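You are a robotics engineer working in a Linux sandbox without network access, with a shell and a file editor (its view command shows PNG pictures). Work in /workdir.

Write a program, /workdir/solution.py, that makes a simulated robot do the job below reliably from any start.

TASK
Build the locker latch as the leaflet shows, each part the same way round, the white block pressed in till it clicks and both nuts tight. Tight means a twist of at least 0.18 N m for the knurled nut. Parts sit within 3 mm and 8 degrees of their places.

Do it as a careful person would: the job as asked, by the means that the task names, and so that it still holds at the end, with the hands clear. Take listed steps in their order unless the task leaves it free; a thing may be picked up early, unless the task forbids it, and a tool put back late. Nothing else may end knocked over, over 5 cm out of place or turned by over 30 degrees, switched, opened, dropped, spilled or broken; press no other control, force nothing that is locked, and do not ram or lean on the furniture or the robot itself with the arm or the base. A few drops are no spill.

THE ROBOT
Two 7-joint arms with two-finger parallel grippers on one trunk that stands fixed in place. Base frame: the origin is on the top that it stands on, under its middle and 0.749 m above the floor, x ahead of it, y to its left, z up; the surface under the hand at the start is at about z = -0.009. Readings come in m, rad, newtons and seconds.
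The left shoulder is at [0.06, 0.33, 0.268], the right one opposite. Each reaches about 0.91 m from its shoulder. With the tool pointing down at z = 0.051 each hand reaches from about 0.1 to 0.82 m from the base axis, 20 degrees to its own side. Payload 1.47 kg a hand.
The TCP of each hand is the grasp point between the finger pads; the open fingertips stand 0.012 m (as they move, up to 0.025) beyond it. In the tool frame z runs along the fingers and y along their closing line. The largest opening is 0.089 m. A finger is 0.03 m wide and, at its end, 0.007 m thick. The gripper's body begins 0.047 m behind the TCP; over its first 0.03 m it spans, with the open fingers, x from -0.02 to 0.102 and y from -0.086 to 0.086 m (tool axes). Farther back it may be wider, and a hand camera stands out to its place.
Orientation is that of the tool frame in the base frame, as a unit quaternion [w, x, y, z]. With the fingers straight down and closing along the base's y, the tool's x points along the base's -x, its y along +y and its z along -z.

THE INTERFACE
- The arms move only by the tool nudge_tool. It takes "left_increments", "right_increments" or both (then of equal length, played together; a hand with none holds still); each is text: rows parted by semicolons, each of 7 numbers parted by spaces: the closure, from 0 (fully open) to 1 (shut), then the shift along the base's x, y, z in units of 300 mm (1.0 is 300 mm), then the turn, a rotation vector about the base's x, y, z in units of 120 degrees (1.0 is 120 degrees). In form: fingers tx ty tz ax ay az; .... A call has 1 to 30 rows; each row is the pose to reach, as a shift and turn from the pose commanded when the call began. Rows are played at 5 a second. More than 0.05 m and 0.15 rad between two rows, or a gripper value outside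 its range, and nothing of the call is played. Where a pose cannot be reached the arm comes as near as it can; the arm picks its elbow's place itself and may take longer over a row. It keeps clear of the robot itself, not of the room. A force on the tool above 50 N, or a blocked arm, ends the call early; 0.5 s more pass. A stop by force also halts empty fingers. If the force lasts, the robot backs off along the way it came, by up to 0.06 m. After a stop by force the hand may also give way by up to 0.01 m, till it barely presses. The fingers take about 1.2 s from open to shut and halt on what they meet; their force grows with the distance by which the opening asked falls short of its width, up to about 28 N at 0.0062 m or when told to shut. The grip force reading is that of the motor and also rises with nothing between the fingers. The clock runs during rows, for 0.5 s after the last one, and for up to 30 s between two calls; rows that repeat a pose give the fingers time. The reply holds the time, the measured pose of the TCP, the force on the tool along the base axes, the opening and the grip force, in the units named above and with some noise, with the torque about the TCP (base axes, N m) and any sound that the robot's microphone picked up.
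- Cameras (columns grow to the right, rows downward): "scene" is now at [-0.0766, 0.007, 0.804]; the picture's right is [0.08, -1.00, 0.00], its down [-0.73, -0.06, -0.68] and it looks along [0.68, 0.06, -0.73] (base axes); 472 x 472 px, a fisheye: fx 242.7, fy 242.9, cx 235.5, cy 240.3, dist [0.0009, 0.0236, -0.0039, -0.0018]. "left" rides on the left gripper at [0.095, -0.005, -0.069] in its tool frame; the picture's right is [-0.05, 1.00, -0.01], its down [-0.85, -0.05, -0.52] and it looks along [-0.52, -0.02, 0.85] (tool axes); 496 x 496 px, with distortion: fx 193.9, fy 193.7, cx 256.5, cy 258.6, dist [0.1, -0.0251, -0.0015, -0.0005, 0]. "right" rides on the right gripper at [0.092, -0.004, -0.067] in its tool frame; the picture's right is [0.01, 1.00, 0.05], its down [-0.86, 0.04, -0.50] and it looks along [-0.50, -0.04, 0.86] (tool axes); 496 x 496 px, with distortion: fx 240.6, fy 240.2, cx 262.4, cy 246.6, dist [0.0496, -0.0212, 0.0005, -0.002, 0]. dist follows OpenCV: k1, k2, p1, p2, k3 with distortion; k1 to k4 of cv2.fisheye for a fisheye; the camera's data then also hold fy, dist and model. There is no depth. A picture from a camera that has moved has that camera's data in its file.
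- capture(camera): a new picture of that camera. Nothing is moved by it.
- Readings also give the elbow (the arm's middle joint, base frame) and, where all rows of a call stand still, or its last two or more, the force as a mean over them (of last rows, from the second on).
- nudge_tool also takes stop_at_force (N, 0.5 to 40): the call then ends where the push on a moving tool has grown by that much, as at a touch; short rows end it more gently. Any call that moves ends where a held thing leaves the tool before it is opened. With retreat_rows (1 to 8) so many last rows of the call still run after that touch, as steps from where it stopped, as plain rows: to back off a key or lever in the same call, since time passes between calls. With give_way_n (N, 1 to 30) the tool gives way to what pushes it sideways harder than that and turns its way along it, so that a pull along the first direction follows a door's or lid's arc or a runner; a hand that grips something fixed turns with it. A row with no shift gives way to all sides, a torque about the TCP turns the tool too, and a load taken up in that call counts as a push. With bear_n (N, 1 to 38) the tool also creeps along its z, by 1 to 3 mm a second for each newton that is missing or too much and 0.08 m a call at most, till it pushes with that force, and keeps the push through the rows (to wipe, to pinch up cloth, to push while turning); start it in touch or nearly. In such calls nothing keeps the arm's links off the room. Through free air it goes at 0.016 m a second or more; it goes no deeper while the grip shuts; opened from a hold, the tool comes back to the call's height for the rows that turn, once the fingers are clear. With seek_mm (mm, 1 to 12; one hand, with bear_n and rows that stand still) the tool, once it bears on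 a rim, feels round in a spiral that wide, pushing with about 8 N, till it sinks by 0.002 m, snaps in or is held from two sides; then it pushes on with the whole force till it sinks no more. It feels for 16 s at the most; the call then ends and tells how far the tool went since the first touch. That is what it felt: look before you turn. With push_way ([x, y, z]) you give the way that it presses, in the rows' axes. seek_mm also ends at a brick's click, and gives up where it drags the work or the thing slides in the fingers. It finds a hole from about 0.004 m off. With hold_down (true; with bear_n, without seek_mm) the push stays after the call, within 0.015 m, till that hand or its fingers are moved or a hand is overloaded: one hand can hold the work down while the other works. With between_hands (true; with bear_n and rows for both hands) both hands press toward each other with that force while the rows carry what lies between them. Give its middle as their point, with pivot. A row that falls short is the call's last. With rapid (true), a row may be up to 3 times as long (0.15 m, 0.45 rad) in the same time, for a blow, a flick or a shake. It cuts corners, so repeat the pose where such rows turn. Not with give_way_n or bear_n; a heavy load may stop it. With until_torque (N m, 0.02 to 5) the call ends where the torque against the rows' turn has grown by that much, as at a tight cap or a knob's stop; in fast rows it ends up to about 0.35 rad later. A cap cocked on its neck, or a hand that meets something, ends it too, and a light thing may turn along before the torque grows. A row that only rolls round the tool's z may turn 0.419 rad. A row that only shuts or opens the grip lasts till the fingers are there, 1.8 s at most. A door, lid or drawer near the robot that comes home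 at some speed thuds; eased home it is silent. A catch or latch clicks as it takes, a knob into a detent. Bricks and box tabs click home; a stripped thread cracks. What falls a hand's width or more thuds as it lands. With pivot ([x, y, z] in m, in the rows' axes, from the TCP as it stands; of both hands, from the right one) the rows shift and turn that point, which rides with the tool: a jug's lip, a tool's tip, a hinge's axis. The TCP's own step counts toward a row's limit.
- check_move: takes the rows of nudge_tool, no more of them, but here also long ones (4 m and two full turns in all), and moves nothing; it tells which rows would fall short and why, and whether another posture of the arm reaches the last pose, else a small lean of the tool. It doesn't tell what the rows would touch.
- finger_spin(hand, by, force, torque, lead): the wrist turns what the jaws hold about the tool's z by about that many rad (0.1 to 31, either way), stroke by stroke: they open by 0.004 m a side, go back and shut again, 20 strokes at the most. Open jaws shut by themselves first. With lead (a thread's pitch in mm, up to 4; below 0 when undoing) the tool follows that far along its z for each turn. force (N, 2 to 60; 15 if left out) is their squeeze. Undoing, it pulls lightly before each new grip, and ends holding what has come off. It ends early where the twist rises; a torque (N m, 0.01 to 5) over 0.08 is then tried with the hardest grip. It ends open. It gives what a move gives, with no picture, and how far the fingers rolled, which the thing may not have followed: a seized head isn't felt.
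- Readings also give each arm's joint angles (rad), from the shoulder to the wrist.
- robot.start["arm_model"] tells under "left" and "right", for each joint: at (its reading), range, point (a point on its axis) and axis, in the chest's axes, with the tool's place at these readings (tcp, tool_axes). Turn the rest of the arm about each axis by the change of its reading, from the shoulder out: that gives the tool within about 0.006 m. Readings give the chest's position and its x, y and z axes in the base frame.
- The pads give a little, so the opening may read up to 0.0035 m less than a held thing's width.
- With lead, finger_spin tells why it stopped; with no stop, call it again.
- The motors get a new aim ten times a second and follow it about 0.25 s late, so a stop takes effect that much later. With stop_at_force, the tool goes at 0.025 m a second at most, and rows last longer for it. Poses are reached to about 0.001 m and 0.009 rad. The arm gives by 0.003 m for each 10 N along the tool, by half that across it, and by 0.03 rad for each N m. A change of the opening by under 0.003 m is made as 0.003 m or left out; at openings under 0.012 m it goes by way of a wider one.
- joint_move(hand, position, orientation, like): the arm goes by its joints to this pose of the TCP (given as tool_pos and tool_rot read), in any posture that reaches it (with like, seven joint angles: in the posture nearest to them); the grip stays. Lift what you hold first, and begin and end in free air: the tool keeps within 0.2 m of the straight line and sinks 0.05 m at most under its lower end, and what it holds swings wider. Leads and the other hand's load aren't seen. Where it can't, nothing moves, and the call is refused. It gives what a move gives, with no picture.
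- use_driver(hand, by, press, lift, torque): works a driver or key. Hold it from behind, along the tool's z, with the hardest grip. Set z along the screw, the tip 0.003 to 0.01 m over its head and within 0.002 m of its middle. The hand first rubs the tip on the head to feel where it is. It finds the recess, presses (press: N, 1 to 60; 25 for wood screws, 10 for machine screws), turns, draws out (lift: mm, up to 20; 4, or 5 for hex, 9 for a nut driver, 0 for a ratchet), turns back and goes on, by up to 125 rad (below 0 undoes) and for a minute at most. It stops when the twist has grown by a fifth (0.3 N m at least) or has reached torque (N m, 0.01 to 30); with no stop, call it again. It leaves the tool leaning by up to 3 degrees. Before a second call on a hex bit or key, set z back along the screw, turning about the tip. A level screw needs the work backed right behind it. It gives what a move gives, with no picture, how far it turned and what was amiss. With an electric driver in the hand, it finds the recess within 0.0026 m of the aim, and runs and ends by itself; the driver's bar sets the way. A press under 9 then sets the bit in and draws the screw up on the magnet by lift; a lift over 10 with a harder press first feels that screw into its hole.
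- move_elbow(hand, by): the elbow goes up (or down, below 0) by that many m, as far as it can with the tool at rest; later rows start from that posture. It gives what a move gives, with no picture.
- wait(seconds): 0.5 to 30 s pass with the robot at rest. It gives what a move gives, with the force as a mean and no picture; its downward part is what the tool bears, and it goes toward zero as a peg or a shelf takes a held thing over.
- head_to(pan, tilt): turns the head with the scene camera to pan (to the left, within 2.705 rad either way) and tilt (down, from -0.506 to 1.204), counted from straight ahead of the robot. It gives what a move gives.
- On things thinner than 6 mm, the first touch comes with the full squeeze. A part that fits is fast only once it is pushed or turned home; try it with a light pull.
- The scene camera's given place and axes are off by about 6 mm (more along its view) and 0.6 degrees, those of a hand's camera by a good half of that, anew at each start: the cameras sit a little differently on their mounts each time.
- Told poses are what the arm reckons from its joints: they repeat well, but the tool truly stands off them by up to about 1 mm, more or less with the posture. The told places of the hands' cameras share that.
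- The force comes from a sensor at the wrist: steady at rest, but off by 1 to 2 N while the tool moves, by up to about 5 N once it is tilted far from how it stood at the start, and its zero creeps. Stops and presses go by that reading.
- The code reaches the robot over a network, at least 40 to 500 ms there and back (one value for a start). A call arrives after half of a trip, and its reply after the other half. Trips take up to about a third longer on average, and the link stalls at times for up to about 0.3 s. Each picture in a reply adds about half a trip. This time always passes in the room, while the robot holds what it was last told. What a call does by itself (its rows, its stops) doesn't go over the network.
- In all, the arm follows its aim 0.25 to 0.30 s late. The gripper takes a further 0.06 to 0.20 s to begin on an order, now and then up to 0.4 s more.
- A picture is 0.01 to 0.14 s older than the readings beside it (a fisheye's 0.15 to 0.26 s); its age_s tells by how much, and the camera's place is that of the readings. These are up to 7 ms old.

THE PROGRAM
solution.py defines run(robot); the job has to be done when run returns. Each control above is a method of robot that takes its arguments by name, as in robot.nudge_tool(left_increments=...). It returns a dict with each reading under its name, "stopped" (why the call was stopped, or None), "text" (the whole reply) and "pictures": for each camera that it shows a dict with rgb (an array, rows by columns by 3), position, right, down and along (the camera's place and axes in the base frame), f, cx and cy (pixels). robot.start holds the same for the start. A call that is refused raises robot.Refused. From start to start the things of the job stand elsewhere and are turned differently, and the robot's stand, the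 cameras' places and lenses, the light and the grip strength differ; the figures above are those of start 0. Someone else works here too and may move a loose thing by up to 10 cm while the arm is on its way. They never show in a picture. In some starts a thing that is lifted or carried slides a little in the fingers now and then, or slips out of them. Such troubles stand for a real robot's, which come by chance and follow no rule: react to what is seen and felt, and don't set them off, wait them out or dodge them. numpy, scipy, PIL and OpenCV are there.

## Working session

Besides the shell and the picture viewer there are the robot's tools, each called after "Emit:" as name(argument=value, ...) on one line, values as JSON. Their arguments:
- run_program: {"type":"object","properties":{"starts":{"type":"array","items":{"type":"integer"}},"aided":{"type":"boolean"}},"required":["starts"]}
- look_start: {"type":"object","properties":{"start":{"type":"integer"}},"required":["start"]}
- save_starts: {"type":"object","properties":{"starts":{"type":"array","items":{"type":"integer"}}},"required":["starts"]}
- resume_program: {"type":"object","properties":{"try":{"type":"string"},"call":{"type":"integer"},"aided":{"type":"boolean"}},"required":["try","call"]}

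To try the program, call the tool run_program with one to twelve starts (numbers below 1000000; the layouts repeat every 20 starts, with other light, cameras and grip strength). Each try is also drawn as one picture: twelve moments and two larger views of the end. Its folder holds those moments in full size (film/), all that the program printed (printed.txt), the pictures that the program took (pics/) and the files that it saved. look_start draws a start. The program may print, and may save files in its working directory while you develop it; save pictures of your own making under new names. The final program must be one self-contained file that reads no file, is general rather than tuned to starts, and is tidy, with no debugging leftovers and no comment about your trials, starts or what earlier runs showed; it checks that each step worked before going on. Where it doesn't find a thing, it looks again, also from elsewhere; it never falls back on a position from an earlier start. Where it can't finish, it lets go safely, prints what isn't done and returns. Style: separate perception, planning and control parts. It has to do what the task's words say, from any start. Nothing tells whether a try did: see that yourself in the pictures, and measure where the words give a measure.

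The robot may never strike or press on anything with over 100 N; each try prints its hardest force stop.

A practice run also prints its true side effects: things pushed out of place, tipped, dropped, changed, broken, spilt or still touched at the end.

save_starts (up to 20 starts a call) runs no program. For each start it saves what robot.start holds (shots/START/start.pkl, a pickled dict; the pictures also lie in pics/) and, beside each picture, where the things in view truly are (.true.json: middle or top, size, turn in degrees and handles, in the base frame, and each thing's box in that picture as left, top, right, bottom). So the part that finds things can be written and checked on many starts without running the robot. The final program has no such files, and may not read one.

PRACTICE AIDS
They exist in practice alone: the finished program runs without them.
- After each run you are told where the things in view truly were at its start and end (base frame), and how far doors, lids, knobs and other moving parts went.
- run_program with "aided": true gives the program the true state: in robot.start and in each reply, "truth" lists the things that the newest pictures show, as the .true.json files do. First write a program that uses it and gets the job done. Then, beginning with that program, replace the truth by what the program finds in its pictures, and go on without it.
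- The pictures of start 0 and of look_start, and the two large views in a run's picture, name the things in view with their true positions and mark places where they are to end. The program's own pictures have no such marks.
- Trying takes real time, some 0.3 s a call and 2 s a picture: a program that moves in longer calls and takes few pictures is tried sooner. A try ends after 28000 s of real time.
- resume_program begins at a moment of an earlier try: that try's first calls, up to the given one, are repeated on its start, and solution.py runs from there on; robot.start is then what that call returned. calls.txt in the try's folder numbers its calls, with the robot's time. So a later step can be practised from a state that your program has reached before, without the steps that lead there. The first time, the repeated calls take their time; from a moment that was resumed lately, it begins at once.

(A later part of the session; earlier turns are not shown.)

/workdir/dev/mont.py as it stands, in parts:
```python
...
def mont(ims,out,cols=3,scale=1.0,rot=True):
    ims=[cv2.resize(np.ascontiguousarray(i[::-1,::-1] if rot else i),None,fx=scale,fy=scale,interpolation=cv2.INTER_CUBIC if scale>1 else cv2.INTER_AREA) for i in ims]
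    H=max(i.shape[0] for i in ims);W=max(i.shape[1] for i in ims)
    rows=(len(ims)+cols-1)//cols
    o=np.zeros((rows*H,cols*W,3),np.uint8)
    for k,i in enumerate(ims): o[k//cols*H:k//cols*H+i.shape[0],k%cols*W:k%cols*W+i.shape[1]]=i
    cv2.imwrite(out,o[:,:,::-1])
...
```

```bash
cd /workdir; cat src/d_camera.py; cat dev/fitparts.py; cat dev/fitmodels.py
```

```text
# =============================================================================
# Perception: cameras
# =============================================================================

def sample(image, pixels):
    """Bilinear samples of an image at an array of (column, row) places."""
    places = np.asarray(pixels, np.float32).reshape(-1, 2)
    count, width = len(places), 1024
    padded = np.zeros((count // width + 1, width, 2), np.float32)
    padded.reshape(-1, 2)[:count] = places
    values = cv2.remap(image, padded, None, cv2.INTER_LINEAR, borderMode=cv2.BORDER_REPLICATE)
    values = values.reshape((-1,) + image.shape[2:])[:count]
    return values.reshape(np.shape(pixels)[:-1] + image.shape[2:])


def log_colours(rgb):
    """Log brightness, red against green and yellow against blue.

    A shadow moves only the first; a colour cast adds a constant to each.
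    """
    mix = np.array([[1 / 3, 1, 0.5], [1 / 3, -1, 0.5], [1 / 3, 0, -1]], np.float32)
    return np.log(np.asarray(rgb, np.float32) + 12) @ mix


class View:
    """One picture with its camera.

    `mount` is the camera's true place in the frame of its told one. All views
    of a camera share it, so a better calibration reaches older pictures too.
    """

    def __init__(self, picture, mount):
        self.rgb = np.asarray(picture["rgb"], np.float32)
        self.focal = np.array([picture["f"], picture.get("fy", picture["f"])], float)
        self.centre = np.array([picture["cx"], picture["cy"]], float)
        self.fisheye = picture.get("model") == "fisheye"
        self.dist = np.array(picture.get("dist", np.zeros(5)), float)
        u, _, vt = np.linalg.svd(np.array([picture[k] for k in ("right", "down", "along")]).T)
        self.told = Pose(u @ vt, picture["position"])
        self.mount = mount
        self.clear = np.zeros(self.rgb.shape[:2], np.uint8)
        self.clear[3:-3, 3:-3] = 1

    @property
    def pose(self):
        return self.told @ Pose().stepped(self.mount)

    def project(self, points):
        local = self.pose.local(points)
        if self.fisheye:
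            radius = np.hypot(local[..., 0], local[..., 1]) + 1e-12
            angle = np.arctan2(radius, local[..., 2])
            bent = angle * np.polyval(np.r_[self.dist[3::-1], 1], np.minimum(angle, 1.4) ** 2)
            return local[..., :2] * (bent / radius)[..., None] * self.focal + self.centre
        k1, k2, p1, p2, k3 = self.dist
        ahead = np.maximum(local[..., 2], 1e-3)
        x, y = local[..., 0] / ahead, local[..., 1] / ahead
        r2 = x * x + y * y
        inside = r2 < 3.5
        r2 = np.minimum(r2, 3.5)
        gain = 1 + r2 * (k1 + r2 * (k2 + r2 * k3))
        bent = np.stack([x * gain + inside * (2 * p1 * x * y + p2 * (r2 + 2 * x * x)),
                         y * gain + inside * (2 * p2 * x * y + p1 * (r2 + 2 * y * y))], axis=-1)
        return bent * self.focal + self.centre

    def rays(self, pixels):
        """Unit directions in the base frame through these pixels."""
        bent = ((np.asarray(pixels, float) - self.centre) / self.focal).reshape(-1, 1, 2)
        if self.fisheye:
            straight = cv2.fisheye.undistortPoints(bent, np.eye(3), self.dist[:4])
        else:
            straight = cv2.undistortPointsIter(bent, np.eye(3), self.dist, None, None,
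                                               (cv2.TERM_CRITERIA_COUNT, 15, 0))
        local = np.c_[straight.reshape(-1, 2), np.ones(len(bent))]
        return unit(local @ self.pose.rot.T).reshape(np.shape(pixels)[:-1] + (3,))

    def on_level(self, pixels, height):
        """Where the rays through these pixels meet a level plane."""
        rays, eye = self.rays(pixels), self.pose.pos
        return eye + rays * (height - eye[2]) / np.minimum(rays[..., 2:], -1e-3)

    def sees(self, pixels):
        """Which pixels lie in the picture and aren't hidden by the robot."""
        top = np.array(self.clear.shape[::-1]) - 1
        index = np.clip(np.rint(pixels), 0, top).astype(int)
        return self.clear[index[..., 1], index[..., 0]] > 0

    def hide(self, corners):
        """Marks the picture of a convex body as hidden."""
        corners = corners[self.pose.local(corners)[:, 2] > 5 * MM]
        if len(corners) > 2:
            pixels = np.clip(self.project(corners), -3000, 3000)
            cv2.fillConvexPoly(self.clear, cv2.convexHull(np.rint(pixels).astype(np.int32)), 0)

    def pixel_size(self, point):
        """The width that one pixel covers at this point."""
        ray = point - self.pose.pos
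        side = unit(np.cross(ray, self.pose.rot[:, 1])) * MM
        return MM / max(norm(self.project(point + side) - self.project(point)), 1e-6)


# =============================================================================
# Perception: fitting shapes to the edges in pictures
# =============================================================================

class EdgeMatch:
    """The visible edge samples of a placed shape, paired with edges in one view."""

    def __init__(self, view, shape, pose, scale, reach, screens=()):
        eye = view.pose.pos
        index, crease = shape.visible_edges(pose.local(eye) / scale)
        world = pose(shape.points[index] * scale)
        pixels = view.project(world)
        along = view.project(world + shape.tangents[index] @ pose.rot.T * 0.1 * MM) - pixels
        normals = unit(along)[:, ::-1] * [1, -1]
        shown = view.sees(pixels + normals) & view.sees(pixels - normals)
        beside = cdist(pixels[crease], pixels[~crease]) < reach + 3
        beside &= np.abs(normals[crease] @ normals[~crease].T) > 0.85
        shown[crease] &= ~beside.any(axis=1)
        for screen, place in screens:
            start = place.local(eye) / scale
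            shown &= screen.cast(start, place.local(world) / scale - start, -1.0 * MM)[0] > 1
        self.view, self.index = view, index[shown]
        self.points, self.normals = shape.points[self.index], normals[shown]
        self.lengths = (shape.lengths[index] * np.linalg.norm(along, axis=1) / (0.1 * MM))[shown]
        self.offsets, self.strength = self._search(pixels[shown], unit(along[shown]), reach)
        self.targets = pixels[shown] + self.normals * self.offsets[:, None]
        self.weights = self.strength * np.minimum(self.lengths, 3) / 3

    def _search(self, pixels, along, reach):
        """The best edge across each sample: its offset and a strength from 0 to 1."""
        steps = np.arange(-np.ceil(reach) - 1.5, np.ceil(reach) + 1.6, 0.5)
        lines = pixels[:, None] + steps[:, None] * self.normals[:, None]
        rgb = sum(sample(self.view.rgb, lines + along[:, None] * k) for k in (-1.3, 0, 1.3)) / 3
        change = rgb[:, 3:-1] + rgb[:, 4:] - rgb[:, 1:-3] - rgb[:, :-4]
        mean = rgb.mean(axis=1, keepdims=True) + 25
        shade = (change * unit(mean)).sum(axis=2) ** 2
        slope = np.sqrt(shade + 3 * np.maximum((change ** 2).sum(axis=2) - shade, 0))
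        slope /= np.linalg.norm(mean, axis=2)
        left, middle, right, steps = slope[:, :-2], slope[:, 1:-1], slope[:, 2:], steps[3:-3]
        peaks = middle * (middle >= left) * (middle > right)
        best = (peaks * np.exp(-0.5 * (steps / (0.7 * reach)) ** 2)).argmax(axis=1)
        pick = np.arange(len(best)), best
        bend = np.minimum(left[pick] + right[pick] - 2 * middle[pick], -1e-6)
        fine = np.clip(0.25 * (left[pick] - right[pick]) / bend, -0.3, 0.3)
        contrast = np.maximum(peaks[pick] - 0.04, 0) ** 2
        return steps[best] + fine, contrast / (contrast + 0.06 ** 2)

    def misses(self, pose, scale):
        """How many pixels each sample lies off its edge with the shape at this pose."""
        pixels = self.view.project(pose(self.points * scale))
        return ((pixels - self.targets) * self.normals).sum(axis=1)

    def agreement(self):
        """For each sample, from 0 to 1, how surely an edge lies on it."""
        return self.strength * np.exp(-0.5 * (self.offsets / 0.8) ** 2)


def edge_support(matches):
    """The share of the visible edges' length that lies on edges in the pictures."""
    total = sum(m.lengths.sum() for m in matches)
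    return float(sum(m.lengths @ m.agreement() for m in matches) / max(total, 1e-6))


def robust_solve(misses, weights, start, spread, tolerance):
    """Gauss-Newton on weighted misses with outliers, each unknown held near zero by its spread."""
    free = np.flatnonzero(spread > 0)
    base = misses(start)
    probes = 1e-5 * np.eye(len(start))[free]
    slopes = np.stack([misses(start + p) - base for p in probes], axis=1) / 1e-5 * spread[free]
    step = np.zeros(len(free))
    for _ in range(5):
        trust = weights / (1 + ((base + slopes @ step) / tolerance) ** 2) ** 2
        system = slopes.T @ (slopes * trust[:, None]) + np.eye(len(free))
        step = -np.linalg.solve(system, slopes.T @ (trust * base) + start[free] / spread[free])
    result = start.copy()
    result[free] += step * spread[free]
    return result


def fit_pose(views, shape, pose, scale, spread, reaches=(4, 2.5, 1.5), screens=(), axes=None):
    """Moves a shape onto its edges in the views; gives its pose and the edge support.

    `spread` says how far it may shift along and turn about the `axes`.
    """
    axes = np.eye(3) if axes is None else axes
    pivot = Pose(axes, pose(shape.middle * scale))
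    rest = pivot.inv() @ pose
    step, spread = np.zeros(6), np.asarray(spread, float)

    def placed(step):
        return pivot @ Pose().stepped(step) @ rest

    for reach in reaches:
        matches = [EdgeMatch(v, shape, placed(step), scale, reach, screens) for v in views]
        step = robust_solve(lambda s: np.concatenate([m.misses(placed(s), scale) for m in matches]),
                            np.concatenate([m.weights for m in matches]), step, spread, 0.6 * reach)
    pose = placed(step)
    return pose, edge_support([EdgeMatch(v, shape, pose, scale, 1.5, screens) for v in views])
from fitmodels import *
for k,v in pickle.load(open('/workdir/dev/mo24.pkl','rb')).items(): MO[k][:]=v
e=0.05
M={}
M['latch claw']=(lambda p:[rod('red',p.r,(0,p.h)),rod('bore',p.b,(-e,p.h+e)),prism('red',[(p.a1,p.y0),(p.a2,p.y1),(-3,p.y1),(-9,p.y0)],(0,p.h)),prism('red',[(p.a3,-p.y0),(p.a4,-p.y1),(-3,-p.y1),(-9,-p.y0)],(0,p.h)),prism('red',[(10,p.n0),(p.n,p.n1),(p.n,-p.n1),(10,-p.n0)],(0,p.h))],dict(r=13.5,h=12,b=6.35,a1=-32.4,a2=-27.8,a3=-28.4,a4=-23.6,y0=5,y1=11.7,n0=7.4,n=22,n1=2.8))
M['latch pawl']=(lambda p:[rod('blue',p.r,(0,p.h)),rod('bore',p.b,(-e,p.h+e)),box('blue',(6,p.a),(p.y0,p.y1),(0,p.h)),box('blue',(6,p.a),(-p.y0,-p.y1),(0,p.h)),prism('blue',[(p.n0,-5),(p.n1,p.m1),(p.n2,p.m2),(p.n3,-10)],(0,p.h))],dict(r=11.5,h=12,b=6.35,a=31.7,y0=4.2,y1=8.8,n0=-9.7,n1=-13.6,m1=-20.1,n2=-6.8,m2=-21.5,n3=-0.9))
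M['solenoid']=(lambda p:[box('steel',p.a,p.b,(0,p.h0)),box('steel',(p.a1,p.a),p.b,(0,p.h)),box('steel',(-p.a1,-p.a),p.b,(0,p.h)),Solid('yellow',[(sx*(p.ca-i),sy*(p.cb-i),z) for sx in(1,-1) for sy in(1,-1) for i,z in((0,p.h0),(0,p.ch-1.5),(1.5,p.ch))]),rod('steel',p.r,(p.l,-p.a),(0,0,p.z),0)],dict(a=18,b=9.8,h0=6.8,a1=15.2,h=19.4,ca=14.6,cb=9.7,ch=20,r=2.9,l=-27,z=12.5))
M['door sensor']=(lambda p:[box('black',p.a,p.b,(0,p.h)),box('red',(p.x0,p.x1),(p.y,-7),(p.z0,p.z1)),prism('white',[(p.t0,p.ty),(p.t1,p.ty),(p.t2,p.tt)],(10,p.h+e))],dict(a=14,b=8,h=16,x0=-9.2,x1=-2.3,y=-11,z0=8,z1=13.5,t0=-7.9,t1=-2.9,t2=-5.4,ty=1,tt=-7.3))
M['relay circuit']=(lambda p:[box('green',p.a,p.b,(0,p.h)),box('blue',(p.x0,p.x1),p.y,(p.h,p.z)),box('white',(p.x2,p.x3),p.y2,(p.h,p.z2))],dict(a=23,b=12,h=2.2,x0=-12,x1=8,y=8,z=19,x2=14.5,x3=21.3,y2=7,z2=8.5))
M['terminal block']=(lambda p:[Solid('white',[(sx*(p.a-i),sy*(p.b-i),z) for sx in(1,-1) for sy in(1,-1) for i,z in((p.c,0),(0,2),(0,p.h))])]+[box('black',(k*p.s-p.w,k*p.s+p.w),p.v,(15,p.h+e)) for k in(-1.5,-.5,.5,1.5)],dict(a=11,b=6.5,h=19,c=1.2,s=4.6,w=1.6,v=3))
M['brass bush']=(lambda p:[rod('brass',p.r,(0,p.h0)),lathe('brass',[(p.r1,p.h0),(p.r1,p.h-1.6),(p.r2,p.h)]),rod('bore',p.b,(-e,p.h+e))],dict(r=9,h0=2.6,r1=5.85,h=19,r2=4.8,b=3.4))
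M['spacer']=(lambda p:[rod('black',p.r,(0,p.h)),rod('bore',p.b,(-e,p.h+e))],dict(r=7,h=23,b=4))
M['knurled nut']=(lambda p:[rod('steel',p.r,(0,p.h)),rod('bore',p.b,(-e,p.h+e))],dict(r=12.8,h=15,b=3.2))
M['door ejector']=(lambda p:[box('orange',p.a,p.b,(0,p.h)),lathe('steel',[(p.r,-p.b),(p.r,p.l+2),(p.r-1.6,p.l)],(0,0,p.z),1)],dict(a=6,b=16,h=16,r=3.4,l=-26,z=10))
M['latch cover']=(lambda p:[box('glass',p.a,p.b,(0,p.h)),box('black',p.c,p.d,(p.h,p.z))]+[x for s in(1,-1) for x in(rod('black',p.r,(p.h-1,p.h+e),(s*p.x,-s*p.y,0)),rod('bore',p.r1,(p.h-1,p.h+2*e),(s*p.x,-s*p.y,0)))],dict(a=90,b=60,h=3,c=22,d=7,z=22,r=8,r1=5,x=76,y=46))
TR['latch cover']=([0.443,-0.243,0.0215],86,0)
ims=[]
for n,(b,P) in M.items():
    print(n); V=[mk(p) for p in S if p['tag']==n]; c,y,_=TR[n]
    R=turn_z(y*DEG)@(turn([np.pi/2,0,0]) if 'term' in n else np.eye(3)); sh=Shape(b(type('o',(),P)))
    pose=Pose(R,np.array(c)-R@sh.middle*.96)
    if 'term' not in n: pose.pos[2]={'knurled nut':-.0082,'door ejector':-.0082,'latch cover':.011}.get(n,.0033)
    shape,pose,scale,J,P=fitmodel(b,P,V,pose,.96,[.002,.002,.0001 if 'term' not in n else .001,0,0,.03],reaches=(4,3,2,1.5,1.5),jit=0.15,ps=.6)
    ims.append(overlay(V[1],shape,pose.shifted(J[1]),scale,300))
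mont(ims,'/workdir/v/m.png',4,1,False)
import sys,re,pickle; sys.path.insert(0,'/workdir/dev')
for f in ('a_head','b_solids','d_camera'): exec(open(f'/workdir/src/{f}.py').read())
from viewtools import mont,TR
np.set_printoptions(precision=2,suppress=True,linewidth=170)
S=pickle.load(open('/workdir/runs/008_start24/shots.pkl','rb'))
MO={'left':np.array([5.336,-2.743,0.437,-4.81,-6.162,-0.786])/1000,'right':np.array([-2.04,-1.51,4.4,0.85,-4.16,-5.58])/1000}
def mk(p):
    v=View(p,MO[p['cam']]); q=p['st'][p['cam']+'_tool_rot']; v.tool=Pose(Rotation.from_quat(q[1:]+q[:1]).as_matrix(),p['st'][p['cam']+'_tool_pos']); v.tag=p['tag']; v.cam=p['cam']
    for s in(1,-1): v.hide(v.tool(box('x',20,(s*38,s*75),(-60,16)).corners))
    return v
def overlay(v,shape,pose,scale,n=400,gain=1.5):
    m=EdgeMatch(v,shape,pose,scale,1.5); px=v.project(pose(m.points*scale)); al=v.project(pose(shape.corners*scale)).clip(0,496); lo,hi=al.min(0),al.max(0); c=(lo+hi)/2; k=n/((hi-lo).max()*1.15+6)
    A=np.array([[k,0,n/2-k*c[0]],[0,k,n/2-k*c[1]]]); im=np.clip(cv2.warpAffine(v.rgb,A,(n,n),flags=cv2.INTER_CUBIC)*gain,0,255).astype(np.uint8)
    for p,a in zip(px*k+A[:,2],m.agreement()): cv2.circle(im,(int(p[0]*16),int(p[1]*16)),14,(0,255,0) if a>0.4 else (255,0,255),-1,cv2.LINE_AA,4)
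    return im
def sens(build,P,shape):
    """d(sample points)/d(param) through the corner displacement of each solid"""
    out=[]; bary=[]
    for pt,t,o in zip(shape.points,shape.tangents,shape.owner):
        d=shape.solids[o].corners-pt; s=d@t; off=np.linalg.norm(d-s[:,None]*t,axis=1)
        a=np.argmin(off+(s>0)); b=np.argmin(off+(s<0)); base=sum(len(x.corners) for x in shape.solids[:o])
        bary.append((base+a,base+b,-s[a]/(s[b]-s[a])))
    a,b,f=np.array(bary).T; a=a.astype(int); b=b.astype(int)
    for k in P:
        Q=dict(P); Q[k]+=0.01; dc=(np.vstack([s.corners for s in build(type('o',(),Q))])-shape.corners)/(0.01*MM)
        out.append(dc[a]*(1-f[:,None])+dc[b]*f[:,None])
    return np.array(out)
def fitmodel(build,P,views,pose,scale,pspread,mount=False,sscale=0,reaches=(5,3,2,1.5,1.5),jit=0.4,ps=1.0):
    P=dict(P); n=len(P); cams=list(MO); J=np.zeros((len(views),3))
    for reach in reaches:
        shape=Shape(build(type('o',(),P))); D=sens(build,P,shape)
        ms=[EdgeMatch(v,shape,pose.shifted(j),scale,reach) for v,j in zip(views,J)]; M0={c:MO[c].copy() for c in cams}
        def miss(x):
            for i,c in enumerate(cams): MO[c][:]=x[7+6*i:13+6*i]
            pts=shape.points+np.tensordot(x[19:19+n],D,1); ps_=pose.stepped(x[:6]); r=[]
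            for m,j in zip(ms,x[19+n:].reshape(-1,3)): m.points=pts[m.index]; r.append(m.misses(ps_.shifted(j),scale+x[6]))
            return np.concatenate(r)
        sp=np.r_[pspread,sscale,([.004]*3+[.008]*3)*2 if mount else [0]*12,[ps*MM if reach<4 else 0]*n,[jit*MM]*J.size]
        x=robust_solve(miss,np.concatenate([m.weights for m in ms]),np.r_[np.zeros(7),*M0.values(),np.zeros(n),J.ravel()],sp,0.6*reach); r=miss(x)
        pose=pose.stepped(x[:6]); scale+=x[6]; J=x[19+n:].reshape(-1,3)
        for k,d in zip(P,x[19:]): P[k]+=d/MM
    shape=Shape(build(type('o',(),P)))
    print('pose',pose.pos*1000,turn_vector(pose.rot@turn_z(-pose.yaw))*1000,round(pose.yaw/DEG,2),'scale %.4f med %.2f'%(scale,np.median(np.abs(r))),'jit',J.std(0)*1000)
    print('  ',{k:round(float(v),2) for k,v in P.items()})
    return shape,pose,scale,J,P
def pocket(x,y,a,b,w,z0,z1):
    return [box('black',(x-a-w,x+a+w),(y+s*b,y+s*(b+w)),(z0,z1)) for s in(1,-1)]+[box('black',(x+s*a,x+s*(a+w)),(y-b-w,y+b+w),(z0,z1)) for s in(1,-1)]
if __name__=='__main__':
    V=[mk(p) for p in S if p['tag']=='latch case']
    def case(p):
        o=pocket(p.sx,p.sy,p.sa,p.sb,p.w,p.z0,p.z1)+pocket(p.rx,p.ry,p.ra,p.rb,p.w,p.z0,p.rz)+pocket(p.tx,p.ty,p.ta,p.tb,p.w,p.z0,p.tz)+pocket(p.ox,p.oy,p.oa,p.ob,p.w,p.z0,p.oz)+pocket(p.ex,p.ey,p.ea,p.eb,p.w,p.z0,p.ez)
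        def pin(m,x,y,r,h,c): return lathe(m,[(r,p.z0),(r,h-1.5),(r-c,h)],(x,y,0))
        o+=[pin('steel',p.p1x,p.p1y,p.pr,p.ph,p.pc),pin('steel',p.p2x,p.p2y,p.pr,p.ph,p.pc),pin('steel',p.gx,p.gy,p.gr,p.gh,p.pc),pin('black',p.bx,p.by,p.br,p.bh,p.pc),pin('steel',p.ux,p.uy,p.ur,p.uh,p.uc),pin('steel',p.vx,p.vy,p.ur,p.uh,p.uc)]
        o+=[Solid('wood',s.corners/MM) for s in pocket(p.jx,p.jy,p.ja,p.jb,p.jw,0,p.jz)]+[Solid('steel',s.corners/MM) for s in pocket(0,0,p.ca,p.cb,p.cw,p.z0,p.cz)]
        return o
    P=dict(sx=-40,sy=24,sa=14.8,sb=8.8,w=2.1,z0=3,z1=7,rx=16,ry=40,ra=23.8,rb=12.8,rz=7,tx=66,ty=40,ta=11.6,tb=7.1,tz=7,ox=60,oy=2,oa=18.8,ob=10.8,oz=7,ex=22,ey=-38,ea=6.8,eb=16.8,ez=7,p1x=-2,p1y=0,p2x=-36,p2y=-28,pr=2.8,ph=26.5,pc=.7,gx=24,gy=0,gr=2.6,gh=17,bx=-59,by=-28,br=3.3,bh=17,ux=-76,uy=46,vx=76,vy=-46,ur=2.8,uh=41,uc=.7,jx=0,jy=0,ja=91,jb=61,jw=7,jz=8,ca=87.5,cb=57.5,cw=2.5,cz=9)
    pose=Pose(turn_z(-84*DEG),[0.33,-0.025,0.0033])
    shape,pose,scale,J,P=fitmodel(case,P,V,pose,0.96,[.003]*2+[0,0,0,.03],True,0.0,(4,3,2),jit=0.2)
    shape,pose,scale,J,P=fitmodel(case,P,V,pose,0.96,[.003]*2+[0,0,0,.03],True,0.0,(2,1.5,1.5),jit=0.2)
    print({k:v*1000 for k,v in MO.items()}); print(J.T*1000); pickle.dump(MO,open('/workdir/dev/mo24.pkl','wb'))
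    mont([overlay(V[i],shape,pose.shifted(J[i]),scale,800) for i in (1,15)],'/workdir/v/m.png',2,1,False)
```

```bash
cd /workdir; cat dev/base1.py; cat dev/kin0.py; cat dev/viewtools.py; cat dev/mont.py
```

```text
SH={'left':np.array([0.06,0.33]),'right':np.array([0.06,-0.33])}
def wrap(a): return (a+np.pi)%(2*np.pi)-np.pi
def tool(heading,tilt=0.):
    """heading: direction from TCP to camera; tilt>0: camera goes up"""
    return rz(heading)@rv([0,-tilt,0])@np.diag([1.,-1.,-1.])
def head_tilt(R):
    h=np.arctan2(R[0,1],-R[1,1]); return h,np.arcsin(np.clip(R[2,0],-1,1))
def azi(h,p): d=np.array(p)[:2]-SH[h]; return np.arctan2(d[1],d[0])
LOG=open('log.txt','w')
def log(*a): print(*a,file=LOG); LOG.flush()
def path_rows(g,h,p,heading,tilt,step=0.045,astep=0.14):
    p0,R0=g.pose(h); h0,t0=head_tilt(R0); p=np.array(p,float)
    q7=g.st[h+'_joint angles'][6]*(1 if h=='left' else -1)
    rel0=q7+wrap(h0-azi(h,p0)-q7)
    rel1=wrap(heading-azi(h,p))
    dh=rel1-rel0+wrap(azi(h,p)-azi(h,p0))
    n=int(max(1,np.ceil(np.linalg.norm(p-p0)/step),np.ceil(np.hypot(dh,tilt-t0)/astep)))
    return [(p0+(p-p0)*f,tool(h0+dh*f,t0+(tilt-t0)*f)) for f in np.arange(1,n+1)/n]
def txt(g,h,poses):
    p0,R0=g.pose(h)
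    return ';'.join(' '.join('%.6f'%v for v in [g.grip[h],*((p-p0)/0.3),*(Rot.from_matrix(R@R0.T).as_rotvec()/np.radians(120))]) for p,R in poses)
def go(g,h,p,heading,tilt=0.,**k):
    P=path_rows(g,h,p,heading,tilt)
    for i in range(0,len(P),20):
        r=g.call('nudge_tool',**{h+'_increments':txt(g,h,P[i:i+20])},**k)
        if r.get('stopped'): break
    p1,R1=g.pose(h)
    e=np.linalg.norm(p1-p); ea=Rot.from_matrix(P[-1][1]@R1.T).magnitude()
    log('go',h,np.round(p,3),round(np.degrees(heading)),round(np.degrees(tilt)),'err %.4f %.4f'%(e,ea),g.st[h+'_joint angles'],r.get('stopped'))
    return e<0.004 and ea<0.03
def view(g,h,c,heading,elev,dist,tilt=0.,tag=''):
    """camera at dist from c, elev rad off the vertical, toward heading"""
    R=tool(heading,tilt)
    cam=np.array(c)+dist*np.array([np.sin(elev)*np.cos(heading),np.sin(elev)*np.sin(heading),np.cos(elev)])
    go(g,h,cam-R@[0.092,0,-0.067],heading,tilt)
    g.call('wait',seconds=0.5)
    return g.shot(h,tag)
class Chain:
    def __init__(s,m,chest):
        s.at=np.array(m['at']); s.pt=np.array(m['point'])+chest; ax=np.array(m['axis']); s.ax=ax/np.linalg.norm(ax,axis=1)[:,None]
        s.tcp=np.array(m['tcp'])+chest; s.R=np.array(m['tool_axes']).T; s.lim=np.array(m['range'])
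    def fk(s,q):
        R=np.eye(3); t=np.zeros(3); P=[];A=[]
        Q=Rot.from_rotvec(s.ax*(q-s.at)[:,None]).as_matrix()
        for i in range(7):
            P.append(R@s.pt[i]+t); A.append(R@s.ax[i])
            t=t+R@(s.pt[i]-Q[i]@s.pt[i]); R=R@Q[i]
        p=R@s.tcp+t; P=np.array(P);A=np.array(A)
        return p,R@s.R,np.vstack([np.cross(A,p-P).T,A.T])
    def ik(s,q,p,R,w=np.ones(7),n=30):
        q=np.array(q,float)
        for _ in range(n):
            p0,R0,J=s.fk(q); e=np.r_[p-p0,Rot.from_matrix(R@R0.T).as_rotvec()]
            if np.linalg.norm(e)<1e-5: break
            Jw=J*w; dq=w*(Jw.T@np.linalg.solve(Jw@Jw.T+1e-5*np.eye(6),e))
            q=q+dq*min(1,0.4/np.abs(dq).max())
        return q
import pickle,cv2,numpy as np,sys
from scipy.spatial.transform import Rotation
sys.path.insert(0,'/workdir/dev')
from mont import mont
def proj(p,X):
    R=np.array([p['right'],p['down'],p['along']]); c=(np.asarray(X)-p['position'])@R.T
    x=c[...,0]/c[...,2];y=c[...,1]/c[...,2]; k1,k2,p1,p2,k3=p['dist']; r=x*x+y*y; g=1+k1*r+k2*r*r
    return np.stack([p['f']*(x*g+2*p1*x*y+p2*(r+2*x*x))+p['cx'],p['fy']*(y*g+p1*(r+2*y*y)+2*p2*x*y)+p['cy']],-1)
def crop(p,c,half,n=220,gain=1.5):
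    d=np.array(c)-p['position']; d/=np.linalg.norm(d); r=np.cross(d,[0,0,1.]); r/=np.linalg.norm(r); dn=np.cross(d,r)
    u,v=np.meshgrid(np.linspace(-half,half,n),np.linspace(-half,half,n))
    m=proj(p,c+u[...,None]*r+v[...,None]*dn).astype(np.float32)
    return np.clip(cv2.remap(p['rgb'],m[...,0],m[...,1],cv2.INTER_CUBIC)*float(gain),0,255).astype(np.uint8)
TR={'terminal block':([0.338,-0.203,0.01],-76,.018),'knurled nut':([0.212,-0.245,-.001],0,.02),'solenoid':([0.455,-0.113,.013],136,.027),'spacer':([0.495,-0.007,.014],0,.018),'brass bush':([0.263,0.122,.012],0,.018),'latch claw':([0.42,0.093,.009],-120,.031),'door sensor':([0.441,0.172,.011],-103,.021),'relay circuit':([0.399,0.233,.012],-158,.028),'latch pawl':([0.414,0.318,.009],90,.03),'door ejector':([0.153,0.161,0.0],5,.026)}
def ortho(p,c,yaw,hx,hy,res,grid=5,gain=1.6,ax=None):
    a=np.radians(yaw); ex=np.array([np.cos(a),np.sin(a),0]); ey=np.array([-ex[1],ex[0],0]) if ax is None else np.array(ax)
    u,v=np.meshgrid(np.arange(-hx,hx,res),-np.arange(-hy,hy,res))
    m=proj(p,np.array(c)+(u[...,None]*ex+v[...,None]*ey)/1000).astype(np.float32)
    im=np.clip(cv2.remap(p['rgb'],m[...,0],m[...,1],cv2.INTER_CUBIC)*float(gain),0,255).astype(np.uint8)
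    for x in range(-200,200,grid):
        for y in range(-200,200,grid):
            cv2.circle(im,(round((x+hx)/res),round((hy-y)/res)),2 if x==0 or y==0 else 1 if x%(2*grid)==0 and y%(2*grid)==0 else 0,(0,255,0) if x or y else (255,255,0),-1)
    return im
import sys,pickle,cv2,numpy as np
def mont(ims,out,cols=3,scale=1.0,rot=True):
    ims=[cv2.resize(np.ascontiguousarray(i[::-1,::-1] if rot else i),None,fx=scale,fy=scale,interpolation=cv2.INTER_CUBIC if scale>1 else cv2.INTER_AREA) for i in ims]
    H=max(i.shape[0] for i in ims);W=max(i.shape[1] for i in ims)
    rows=(len(ims)+cols-1)//cols
    o=np.zeros((rows*H,cols*W,3),np.uint8)
    for k,i in enumerate(ims): o[k//cols*H:k//cols*H+i.shape[0],k%cols*W:k%cols*W+i.shape[1]]=i
    cv2.imwrite(out,o[:,:,::-1])
if __name__=='__main__':
    S=pickle.load(open(sys.argv[1]+'/shots.pkl','rb'))
    idx=eval(sys.argv[2])
    mont([S[i]['rgb'] for i in idx],'/workdir/v/m.png',int(sys.argv[3]),float(sys.argv[4]))
```

View /workdir/start0/pics/000_scene.png

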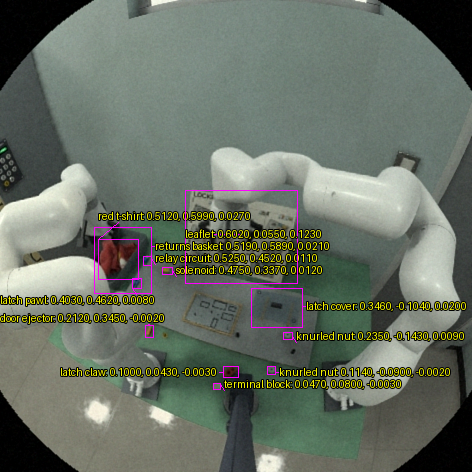

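```bash
cd /workdir; cat dev/base0.py; cat solution.py | tail -60; ls runs/008_start24 runs/008_start24/film; ls -t v | head -40; cat shots/0/pics/000_scene.true.json | head -60
```

```text
import numpy as np, cv2, pickle, time
from scipy.spatial.transform import Rotation as Rot
DOWN=np.diag([-1.,1.,-1.])
def rz(a): return Rot.from_rotvec([0,0,a]).as_matrix()
def rv(v): return Rot.from_rotvec(v).as_matrix()
def q2m(q): return Rot.from_quat([q[1],q[2],q[3],q[0]]).as_matrix()
def m2q(R):
    q=Rot.from_matrix(R).as_quat(); return [float(q[3]),float(q[0]),float(q[1]),float(q[2])]
class Rig:
    def __init__(s,robot):
        s.robot=robot; s.st=robot.start; s.grip={'left':0.,'right':0.}; s.shots=[]
    def call(s,name,**k):
        t=time.time()
        r=getattr(s.robot,name)(**k)
        if 'left_tool_pos' in r: s.st=r
        pass
        return r
    def pose(s,h): return np.array(s.st[h+'_tool_pos']),q2m(s.st[h+'_tool_rot'])
    def rows(s,h,p,R,step=0.04,astep=0.13,hold=0):
        p0,R0=s.pose(h)
        d=np.array(p)-p0; w=Rot.from_matrix(R@R0.T).as_rotvec() if R is not None else np.zeros(3)
        n=int(max(1,np.ceil(np.linalg.norm(d)/step),np.ceil(np.linalg.norm(w)/astep)))
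        fr=[(i+1)/n for i in range(n)]+[1]*hold
        return [' '.join('%.6f'%v for v in [s.grip[h],*(d*f/0.3),*(w*f/np.radians(120))]) for f in fr]
    def move(s,h,p,R=None,step=0.04,astep=0.13,hold=0,**k):
        while True:
            rows=s.rows(h,p,R,step,astep,hold)
            r=s.call('nudge_tool',**{h+'_increments':';'.join(rows[:30])},**k)
            if len(rows)<=30 or r.get('stopped'): break
        p1,R1=s.pose(h)
        e=np.linalg.norm(p1-p); ea=0 if R is None else Rot.from_matrix(R@R1.T).magnitude()
        if e>0.003 or ea>0.02: pass
        return r
    def opening(s,h,w):
        s.grip[h]=float(np.clip(1-w/0.089,0,1))
        return s.call('nudge_tool',**{h+'_increments':';'.join(['%.4f 0 0 0 0 0 0'%s.grip[h]]*3)})
    def shot(s,cam,tag=''):
        r=s.call('capture',camera=cam)
        p=dict(r['pictures'][cam]); p['cam']=cam; p['tag']=tag
        p['st']={k:v for k,v in s.st.items() if k not in('pictures','arm_model')}
        p['truth']=r.get('truth')
        s.shots.append(p); return r
    def save(s): pickle.dump(s.shots,open('shots.pkl','wb'))
    n=int(max(1,np.ceil(np.linalg.norm(p-p0)/step),np.ceil(np.hypot(dh,tilt-t0)/astep)))
    return [(p0+(p-p0)*f,tool(h0+dh*f,t0+(tilt-t0)*f)) for f in np.arange(1,n+1)/n]
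def txt(g,h,poses):
    p0,R0=g.pose(h)
    return ';'.join(' '.join('%.6f'%v for v in [g.grip[h],*((p-p0)/0.3),*(Rot.from_matrix(R@R0.T).as_rotvec()/np.radians(120))]) for p,R in poses)
def go(g,h,p,heading,tilt=0.,**k):
    P=path_rows(g,h,p,heading,tilt)
    for i in range(0,len(P),20):
        r=g.call('nudge_tool',**{h+'_increments':txt(g,h,P[i:i+20])},**k)
        if r.get('stopped'): break
    p1,R1=g.pose(h)
    e=np.linalg.norm(p1-p); ea=Rot.from_matrix(P[-1][1]@R1.T).magnitude()
    log('go',h,np.round(p,3),round(np.degrees(heading)),round(np.degrees(tilt)),'err %.4f %.4f'%(e,ea),g.st[h+'_joint angles'],r.get('stopped'))
    return e<0.004 and ea<0.03
def view(g,h,c,heading,elev,dist,tilt=0.,tag=''):
    """camera at dist from c, elev rad off the vertical, toward heading"""
    R=tool(heading,tilt)
    cam=np.array(c)+dist*np.array([np.sin(elev)*np.cos(heading),np.sin(elev)*np.sin(heading),np.cos(elev)])
    go(g,h,cam-R@[0.092,0,-0.067],heading,tilt)
    g.call('wait',seconds=0.5)
    return g.shot(h,tag)
class Chain:
    def __init__(s,m,chest):
        s.at=np.array(m['at']); s.pt=np.array(m['point'])+chest; ax=np.array(m['axis']); s.ax=ax/np.linalg.norm(ax,axis=1)[:,None]
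        s.tcp=np.array(m['tcp'])+chest; s.R=np.array(m['tool_axes']).T; s.lim=np.array(m['range'])
    def fk(s,q):
        R=np.eye(3); t=np.zeros(3); P=[];A=[]
        Q=Rot.from_rotvec(s.ax*(q-s.at)[:,None]).as_matrix()
        for i in range(7):
            P.append(R@s.pt[i]+t); A.append(R@s.ax[i])
            t=t+R@(s.pt[i]-Q[i]@s.pt[i]); R=R@Q[i]
        p=R@s.tcp+t; P=np.array(P);A=np.array(A)
        return p,R@s.R,np.vstack([np.cross(A,p-P).T,A.T])
    def ik(s,q,p,R,w=np.ones(7),n=30):
        q=np.array(q,float)
        for _ in range(n):
            p0,R0,J=s.fk(q); e=np.r_[p-p0,Rot.from_matrix(R@R0.T).as_rotvec()]
            if np.linalg.norm(e)<1e-5: break
            Jw=J*w; dq=w*(Jw.T@np.linalg.solve(Jw@Jw.T+1e-5*np.eye(6),e))
            q=q+dq*min(1,0.4/np.abs(dq).max())
        return q
def run(robot):
    g=Rig(robot); D=np.radians
    CH={h:Chain(robot.start['arm_model'][h],np.array([0,0,0.268])) for h in SH}
    def jm(h,p,R,q7=0):
        a=azi(h,p); k=1 if h=='right' else -1
        q=CH[h].ik([k*a,0,0,2.3,0,1.5,q7],np.array(p),R,np.array([1,1,0,1,1,1,1.]))
        try: r=g.call('joint_move',hand=h,position=list(map(float,p)),orientation=m2q(R),like=list(map(float,q)))
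        except robot.Refused as e: log('refused',e)
    jm('right',[0.42,-0.16,0.25],tool(D(-55)),1.2)
    jm('left',[0.375,-0.08,0.19],tool(D(-55),D(90)))
    def look(n):
        g.call('wait',seconds=0.5); g.shot('left',n)
    for hd in (-55,35):
        go(g,'left',[0.365,-0.081,0.19],D(-55),D(89))
        go(g,'right',[0.42,-0.16,0.19],D(hd))
        for w in (0.089,0.03,0.012):
            g.opening('right',w); look('grip'); g.shot('right','own')
        go(g,'right',[0.5,-0.274,0.19],D(hd)); look('far')
    g.save()
runs/008_start24:
calls.txt
film
film.png
log.txt
pics
printed.txt
shots.pkl
solution.py

runs/008_start24/film:
00_0s.png
01_25s.png
02_60s.png
03_84s.png
04_108s.png
05_139s.png
06_195s.png
07_241s.png
08_299s.png
09_373s.png
10_517s.png
11_604s.png
m.png
m2.png
scenes.png
{"time_s": 0.0, "things": [{"name": "brass bush", "centre": [0.204, 0.284, 0.0], "size": [0.017, 0.017, 0.018], "yaw": 74.0, "tilt": 0, "foot_top_z": [-0.009, 0.009]}, {"name": "brass bush", "centre": [0.285, 0.428, 0.011], "size": [0.017, 0.017, 0.018], "yaw": -47.0, "tilt": 0, "foot_top_z": [0.002, 0.02]}, {"name": "latch claw", "centre": [0.1, 0.043, -0.003], "size": [0.052, 0.026, 0.012], "yaw": 131.0, "tilt": 0, "foot_top_z": [-0.009, 0.002], "box": [223, 366, 238, 377]}, {"name": "latch pawl", "centre": [0.403, 0.462, 0.008], "size": [0.044, 0.031, 0.012], "yaw": 176.0, "tilt": 0, "foot_top_z": [0.002, 0.014], "box": [132, 278, 141, 288]}, {"name": "solenoid", "centre": [0.475, 0.337, 0.012], "size": [0.043, 0.019, 0.019], "yaw": 82.0, "tilt": 0, "foot_top_z": [0.002, 0.021], "box": [162, 267, 172, 274]}, {"name": "door sensor", "centre": [0.497, 0.277, 0.01], "size": [0.027, 0.018, 0.015], "yaw": -97.0, "tilt": 0, "foot_top_z": [0.002, 0.017]}, {"name": "door ejector", "centre":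 [0.212, 0.345, -0.002], "size": [0.011, 0.04, 0.015], "yaw": 89.0, "tilt": 0, "foot_top_z": [-0.009, 0.006], "box": [145, 325, 153, 337]}, {"name": "relay circuit", "centre": [0.525, 0.452, 0.011], "size": [0.044, 0.023, 0.018], "yaw": -5.0, "tilt": 0, "foot_top_z": [0.002, 0.02], "box": [143, 256, 151, 265]}, {"name": "spacer", "centre": [0.227, 0.027, 0.013], "size": [0.013, 0.013, 0.022], "yaw": 116.0, "tilt": 0, "foot_top_z": [0.002, 0.024]}, {"name": "latch cover", "centre": [0.346, -0.104, 0.02], "size": [0.172, 0.115, 0.021], "yaw": 79.0, "tilt": 0, "foot_top_z": [0.01, 0.031], "box": [251, 288, 302, 327]}, {"name": "terminal block", "centre": [0.047, 0.08, -0.003], "size": [0.021, 0.012, 0.018], "yaw": 94.0, "tilt": 90, "foot_top_z": [-0.009, 0.003], "box": [213, 383, 220, 389]}, {"name": "knurled nut", "centre": [0.114, -0.09, -0.002], "size": [0.025, 0.025, 0.014], "yaw": 55.0, "tilt": 0, "foot_top_z": [-0.009, 0.005], "box": [267, 366, 275, 374]}, {"name": "knurled nut", "centre": [0.235, -0.143, 0.009], "size": [0.025, 0.025, 0.014], "yaw": 81.0, "tilt": 0, "foot_top_z": [0.002, 0.017], "box": [283, 332, 292, 339]}, {"name": "red t-shirt", "centre": [0.512, 0.599, 0.027], "corners": [[0.407, 0.629, 0.002], [0.54, 0.499, 0.003], [0.633, 0.559, -0.004], [0.439, 0.687, 0.0]], "top_z": 0.107, "own_corners": [[0.448, 0.621, -0.004], [0.506, 0.6, -0.004], [0.525, 0.503, -0.002], [0.471, 0.673, -0.005]], "lies_open": 0.19, "neck": [0.606, 0.552, -0.004], "box": [98, 239, 138, 279]}, {"name": "leaflet", "centre": [0.602, 0.055, 0.123], "size": [0.42, 0.193, 0.265], "yaw": -103.0, "tilt": 0, "foot_top_z": [-0.009, 0.256], "box": [185, 190, 297, 283]}, {"name": "returns basket", "centre": [0.519, 0.589, 0.021], "size": [0.175, 0.294, 0.06], "yaw": -103.0, "tilt": 0, "foot_top_z":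 [-0.009, 0.051], "box": [94, 227, 151, 293]}]}
```

```bash
cd /workdir; python3 -c "
import pickle,sys; sys.path.insert(0,'dev')
from mont import mont
S=pickle.load(open('runs/008_start24/shots.pkl','rb'))
print([(i,p['tag'],p['cam'][0]) for i,p in enumerate(S)][::4])
tags={}
for i,p in enumerate(S): tags.setdefault(p['tag'],[]).append(i)
mont([S[v[1 if len(v)>1 else 0]]['rgb'] for v in tags.values()][:12],'v/m.png',4,0.9)
"; python3 -c "
import pickle,sys; sys.path.insert(0,'/workdir/dev')
from mont import mont
ims=[]
for s in (0,1,2,3,5,7):
    st=pickle.load(open(f'/workdir/shots/{s}/start.pkl','rb'))
    ims+= [st['pictures'][c]['rgb'] for c in ('left','right')]
mont(ims,'/workdir/v/m2.png',4,0.9)
print(st['arm_model'])
"
```

```text
[(0, 'latch case', 'l'), (4, 'latch case', 'l'), (8, 'latch case', 'l'), (12, 'latch case', 'l'), (16, 'terminal block', 'l'), (20, 'terminal block', 'l'), (24, 'terminal block', 'l'), (28, 'knurled nut', 'l'), (32, 'knurled nut', 'l'), (36, 'knurled nut', 'l'), (40, 'solenoid', 'l'), (44, 'solenoid', 'l'), (48, 'solenoid', 'l'), (52, 'spacer', 'l'), (56, 'brass bush', 'l'), (60, 'brass bush', 'l'), (64, 'brass bush', 'l'), (68, 'latch claw', 'l'), (72, 'latch claw', 'l'), (76, 'latch claw', 'l'), (80, 'door sensor', 'l'), (84, 'door sensor', 'l'), (88, 'door sensor', 'l'), (92, 'relay circuit', 'l'), (96, 'relay circuit', 'l'), (100, 'relay circuit', 'l'), (104, 'latch pawl', 'l'), (108, 'latch case', 'r'), (112, 'latch cover', 'r'), (116, 'latch cover', 'r'), (120, 'door ejector', 'r')]
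{'left': {'at': [1.2322, -0.54053, -0.71105, 2.14187, -0.34523, 1.43326, -2.49442], 'range': [[-3.05433, 3.05433], [-2.02458, 2.05949], [-3.05433, 3.05433], [-0.05236, 3.15905], [-3.05433, 3.05433], [-1.65806, 3.10669], [-3.05433, 3.05433]], 'point': [[0.06, 0.33, 0.0], [0.06, 0.33, 0.0], [0.0099, 0.4722, 0.2513], [0.0536, 0.4514, 0.2717], [0.3484, 0.2625, 0.2976], [0.3484, 0.2625, 0.2976], [0.4093, 0.2167, 0.2007]], 'axis': [[0.0, 0.0, -1.0], [0.9432, 0.3322, 0.0], [0.171, -0.4854, -0.8574], [0.5288, 0.7795, -0.3358], [-0.7919, 0.5955, 0.1354], [0.601, 0.7993, -0.0006], [-0.001, 0.0015, 1.0]], 'slides': [False, False, False, False, False, False, False], 'tcp': [0.4094, 0.2165, 0.0509], 'tool_axes': [[-1.0, -0.0024, -0.001], [-0.0024, 1.0, -0.0015], [0.001, -0.0015, -1.0]]}, 'right': {'at': [0.85957, -0.13998, -0.36093, 2.13611, -0.05428, 1.13795, -2.61747], 'range': [[-3.05433, 3.05433], [-2.02458, 2.05949], [-3.05433, 3.05433], [-0.05236, 3.15905], [-3.05433, 3.05433], [-1.65806, 3.10669], [-3.05433, 3.05433]], 'point': [[0.06, -0.33, 0.0], [0.06, -0.33, 0.0], [0.0333, -0.361, 0.2902], [0.0791, -0.3362, 0.297], [0.3783, -0.1679, 0.2233], [0.3783, -0.1679, 0.2233], [0.444, -0.1299, 0.1262]], 'axis': [[0.0, 0.0, 1.0], [-0.7576, 0.6528, 0.0], [-0.0911, -0.1057, 0.9902], [-0.4804, 0.8757, 0.0493], [0.7854, 0.4545, -0.4203], [-0.5009, 0.8655, 0.0], [-0.0008, -0.0005, -1.0]], 'slides': [False, False, False, False, False, False, False], 'tcp': [0.4439, -0.13, -0.0236], 'tool_axes': [[-1.0, -0.0005, 0.0008], [-0.0005, 1.0, -0.0005], [-0.0008, -0.0005, -1.0]]}}
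```

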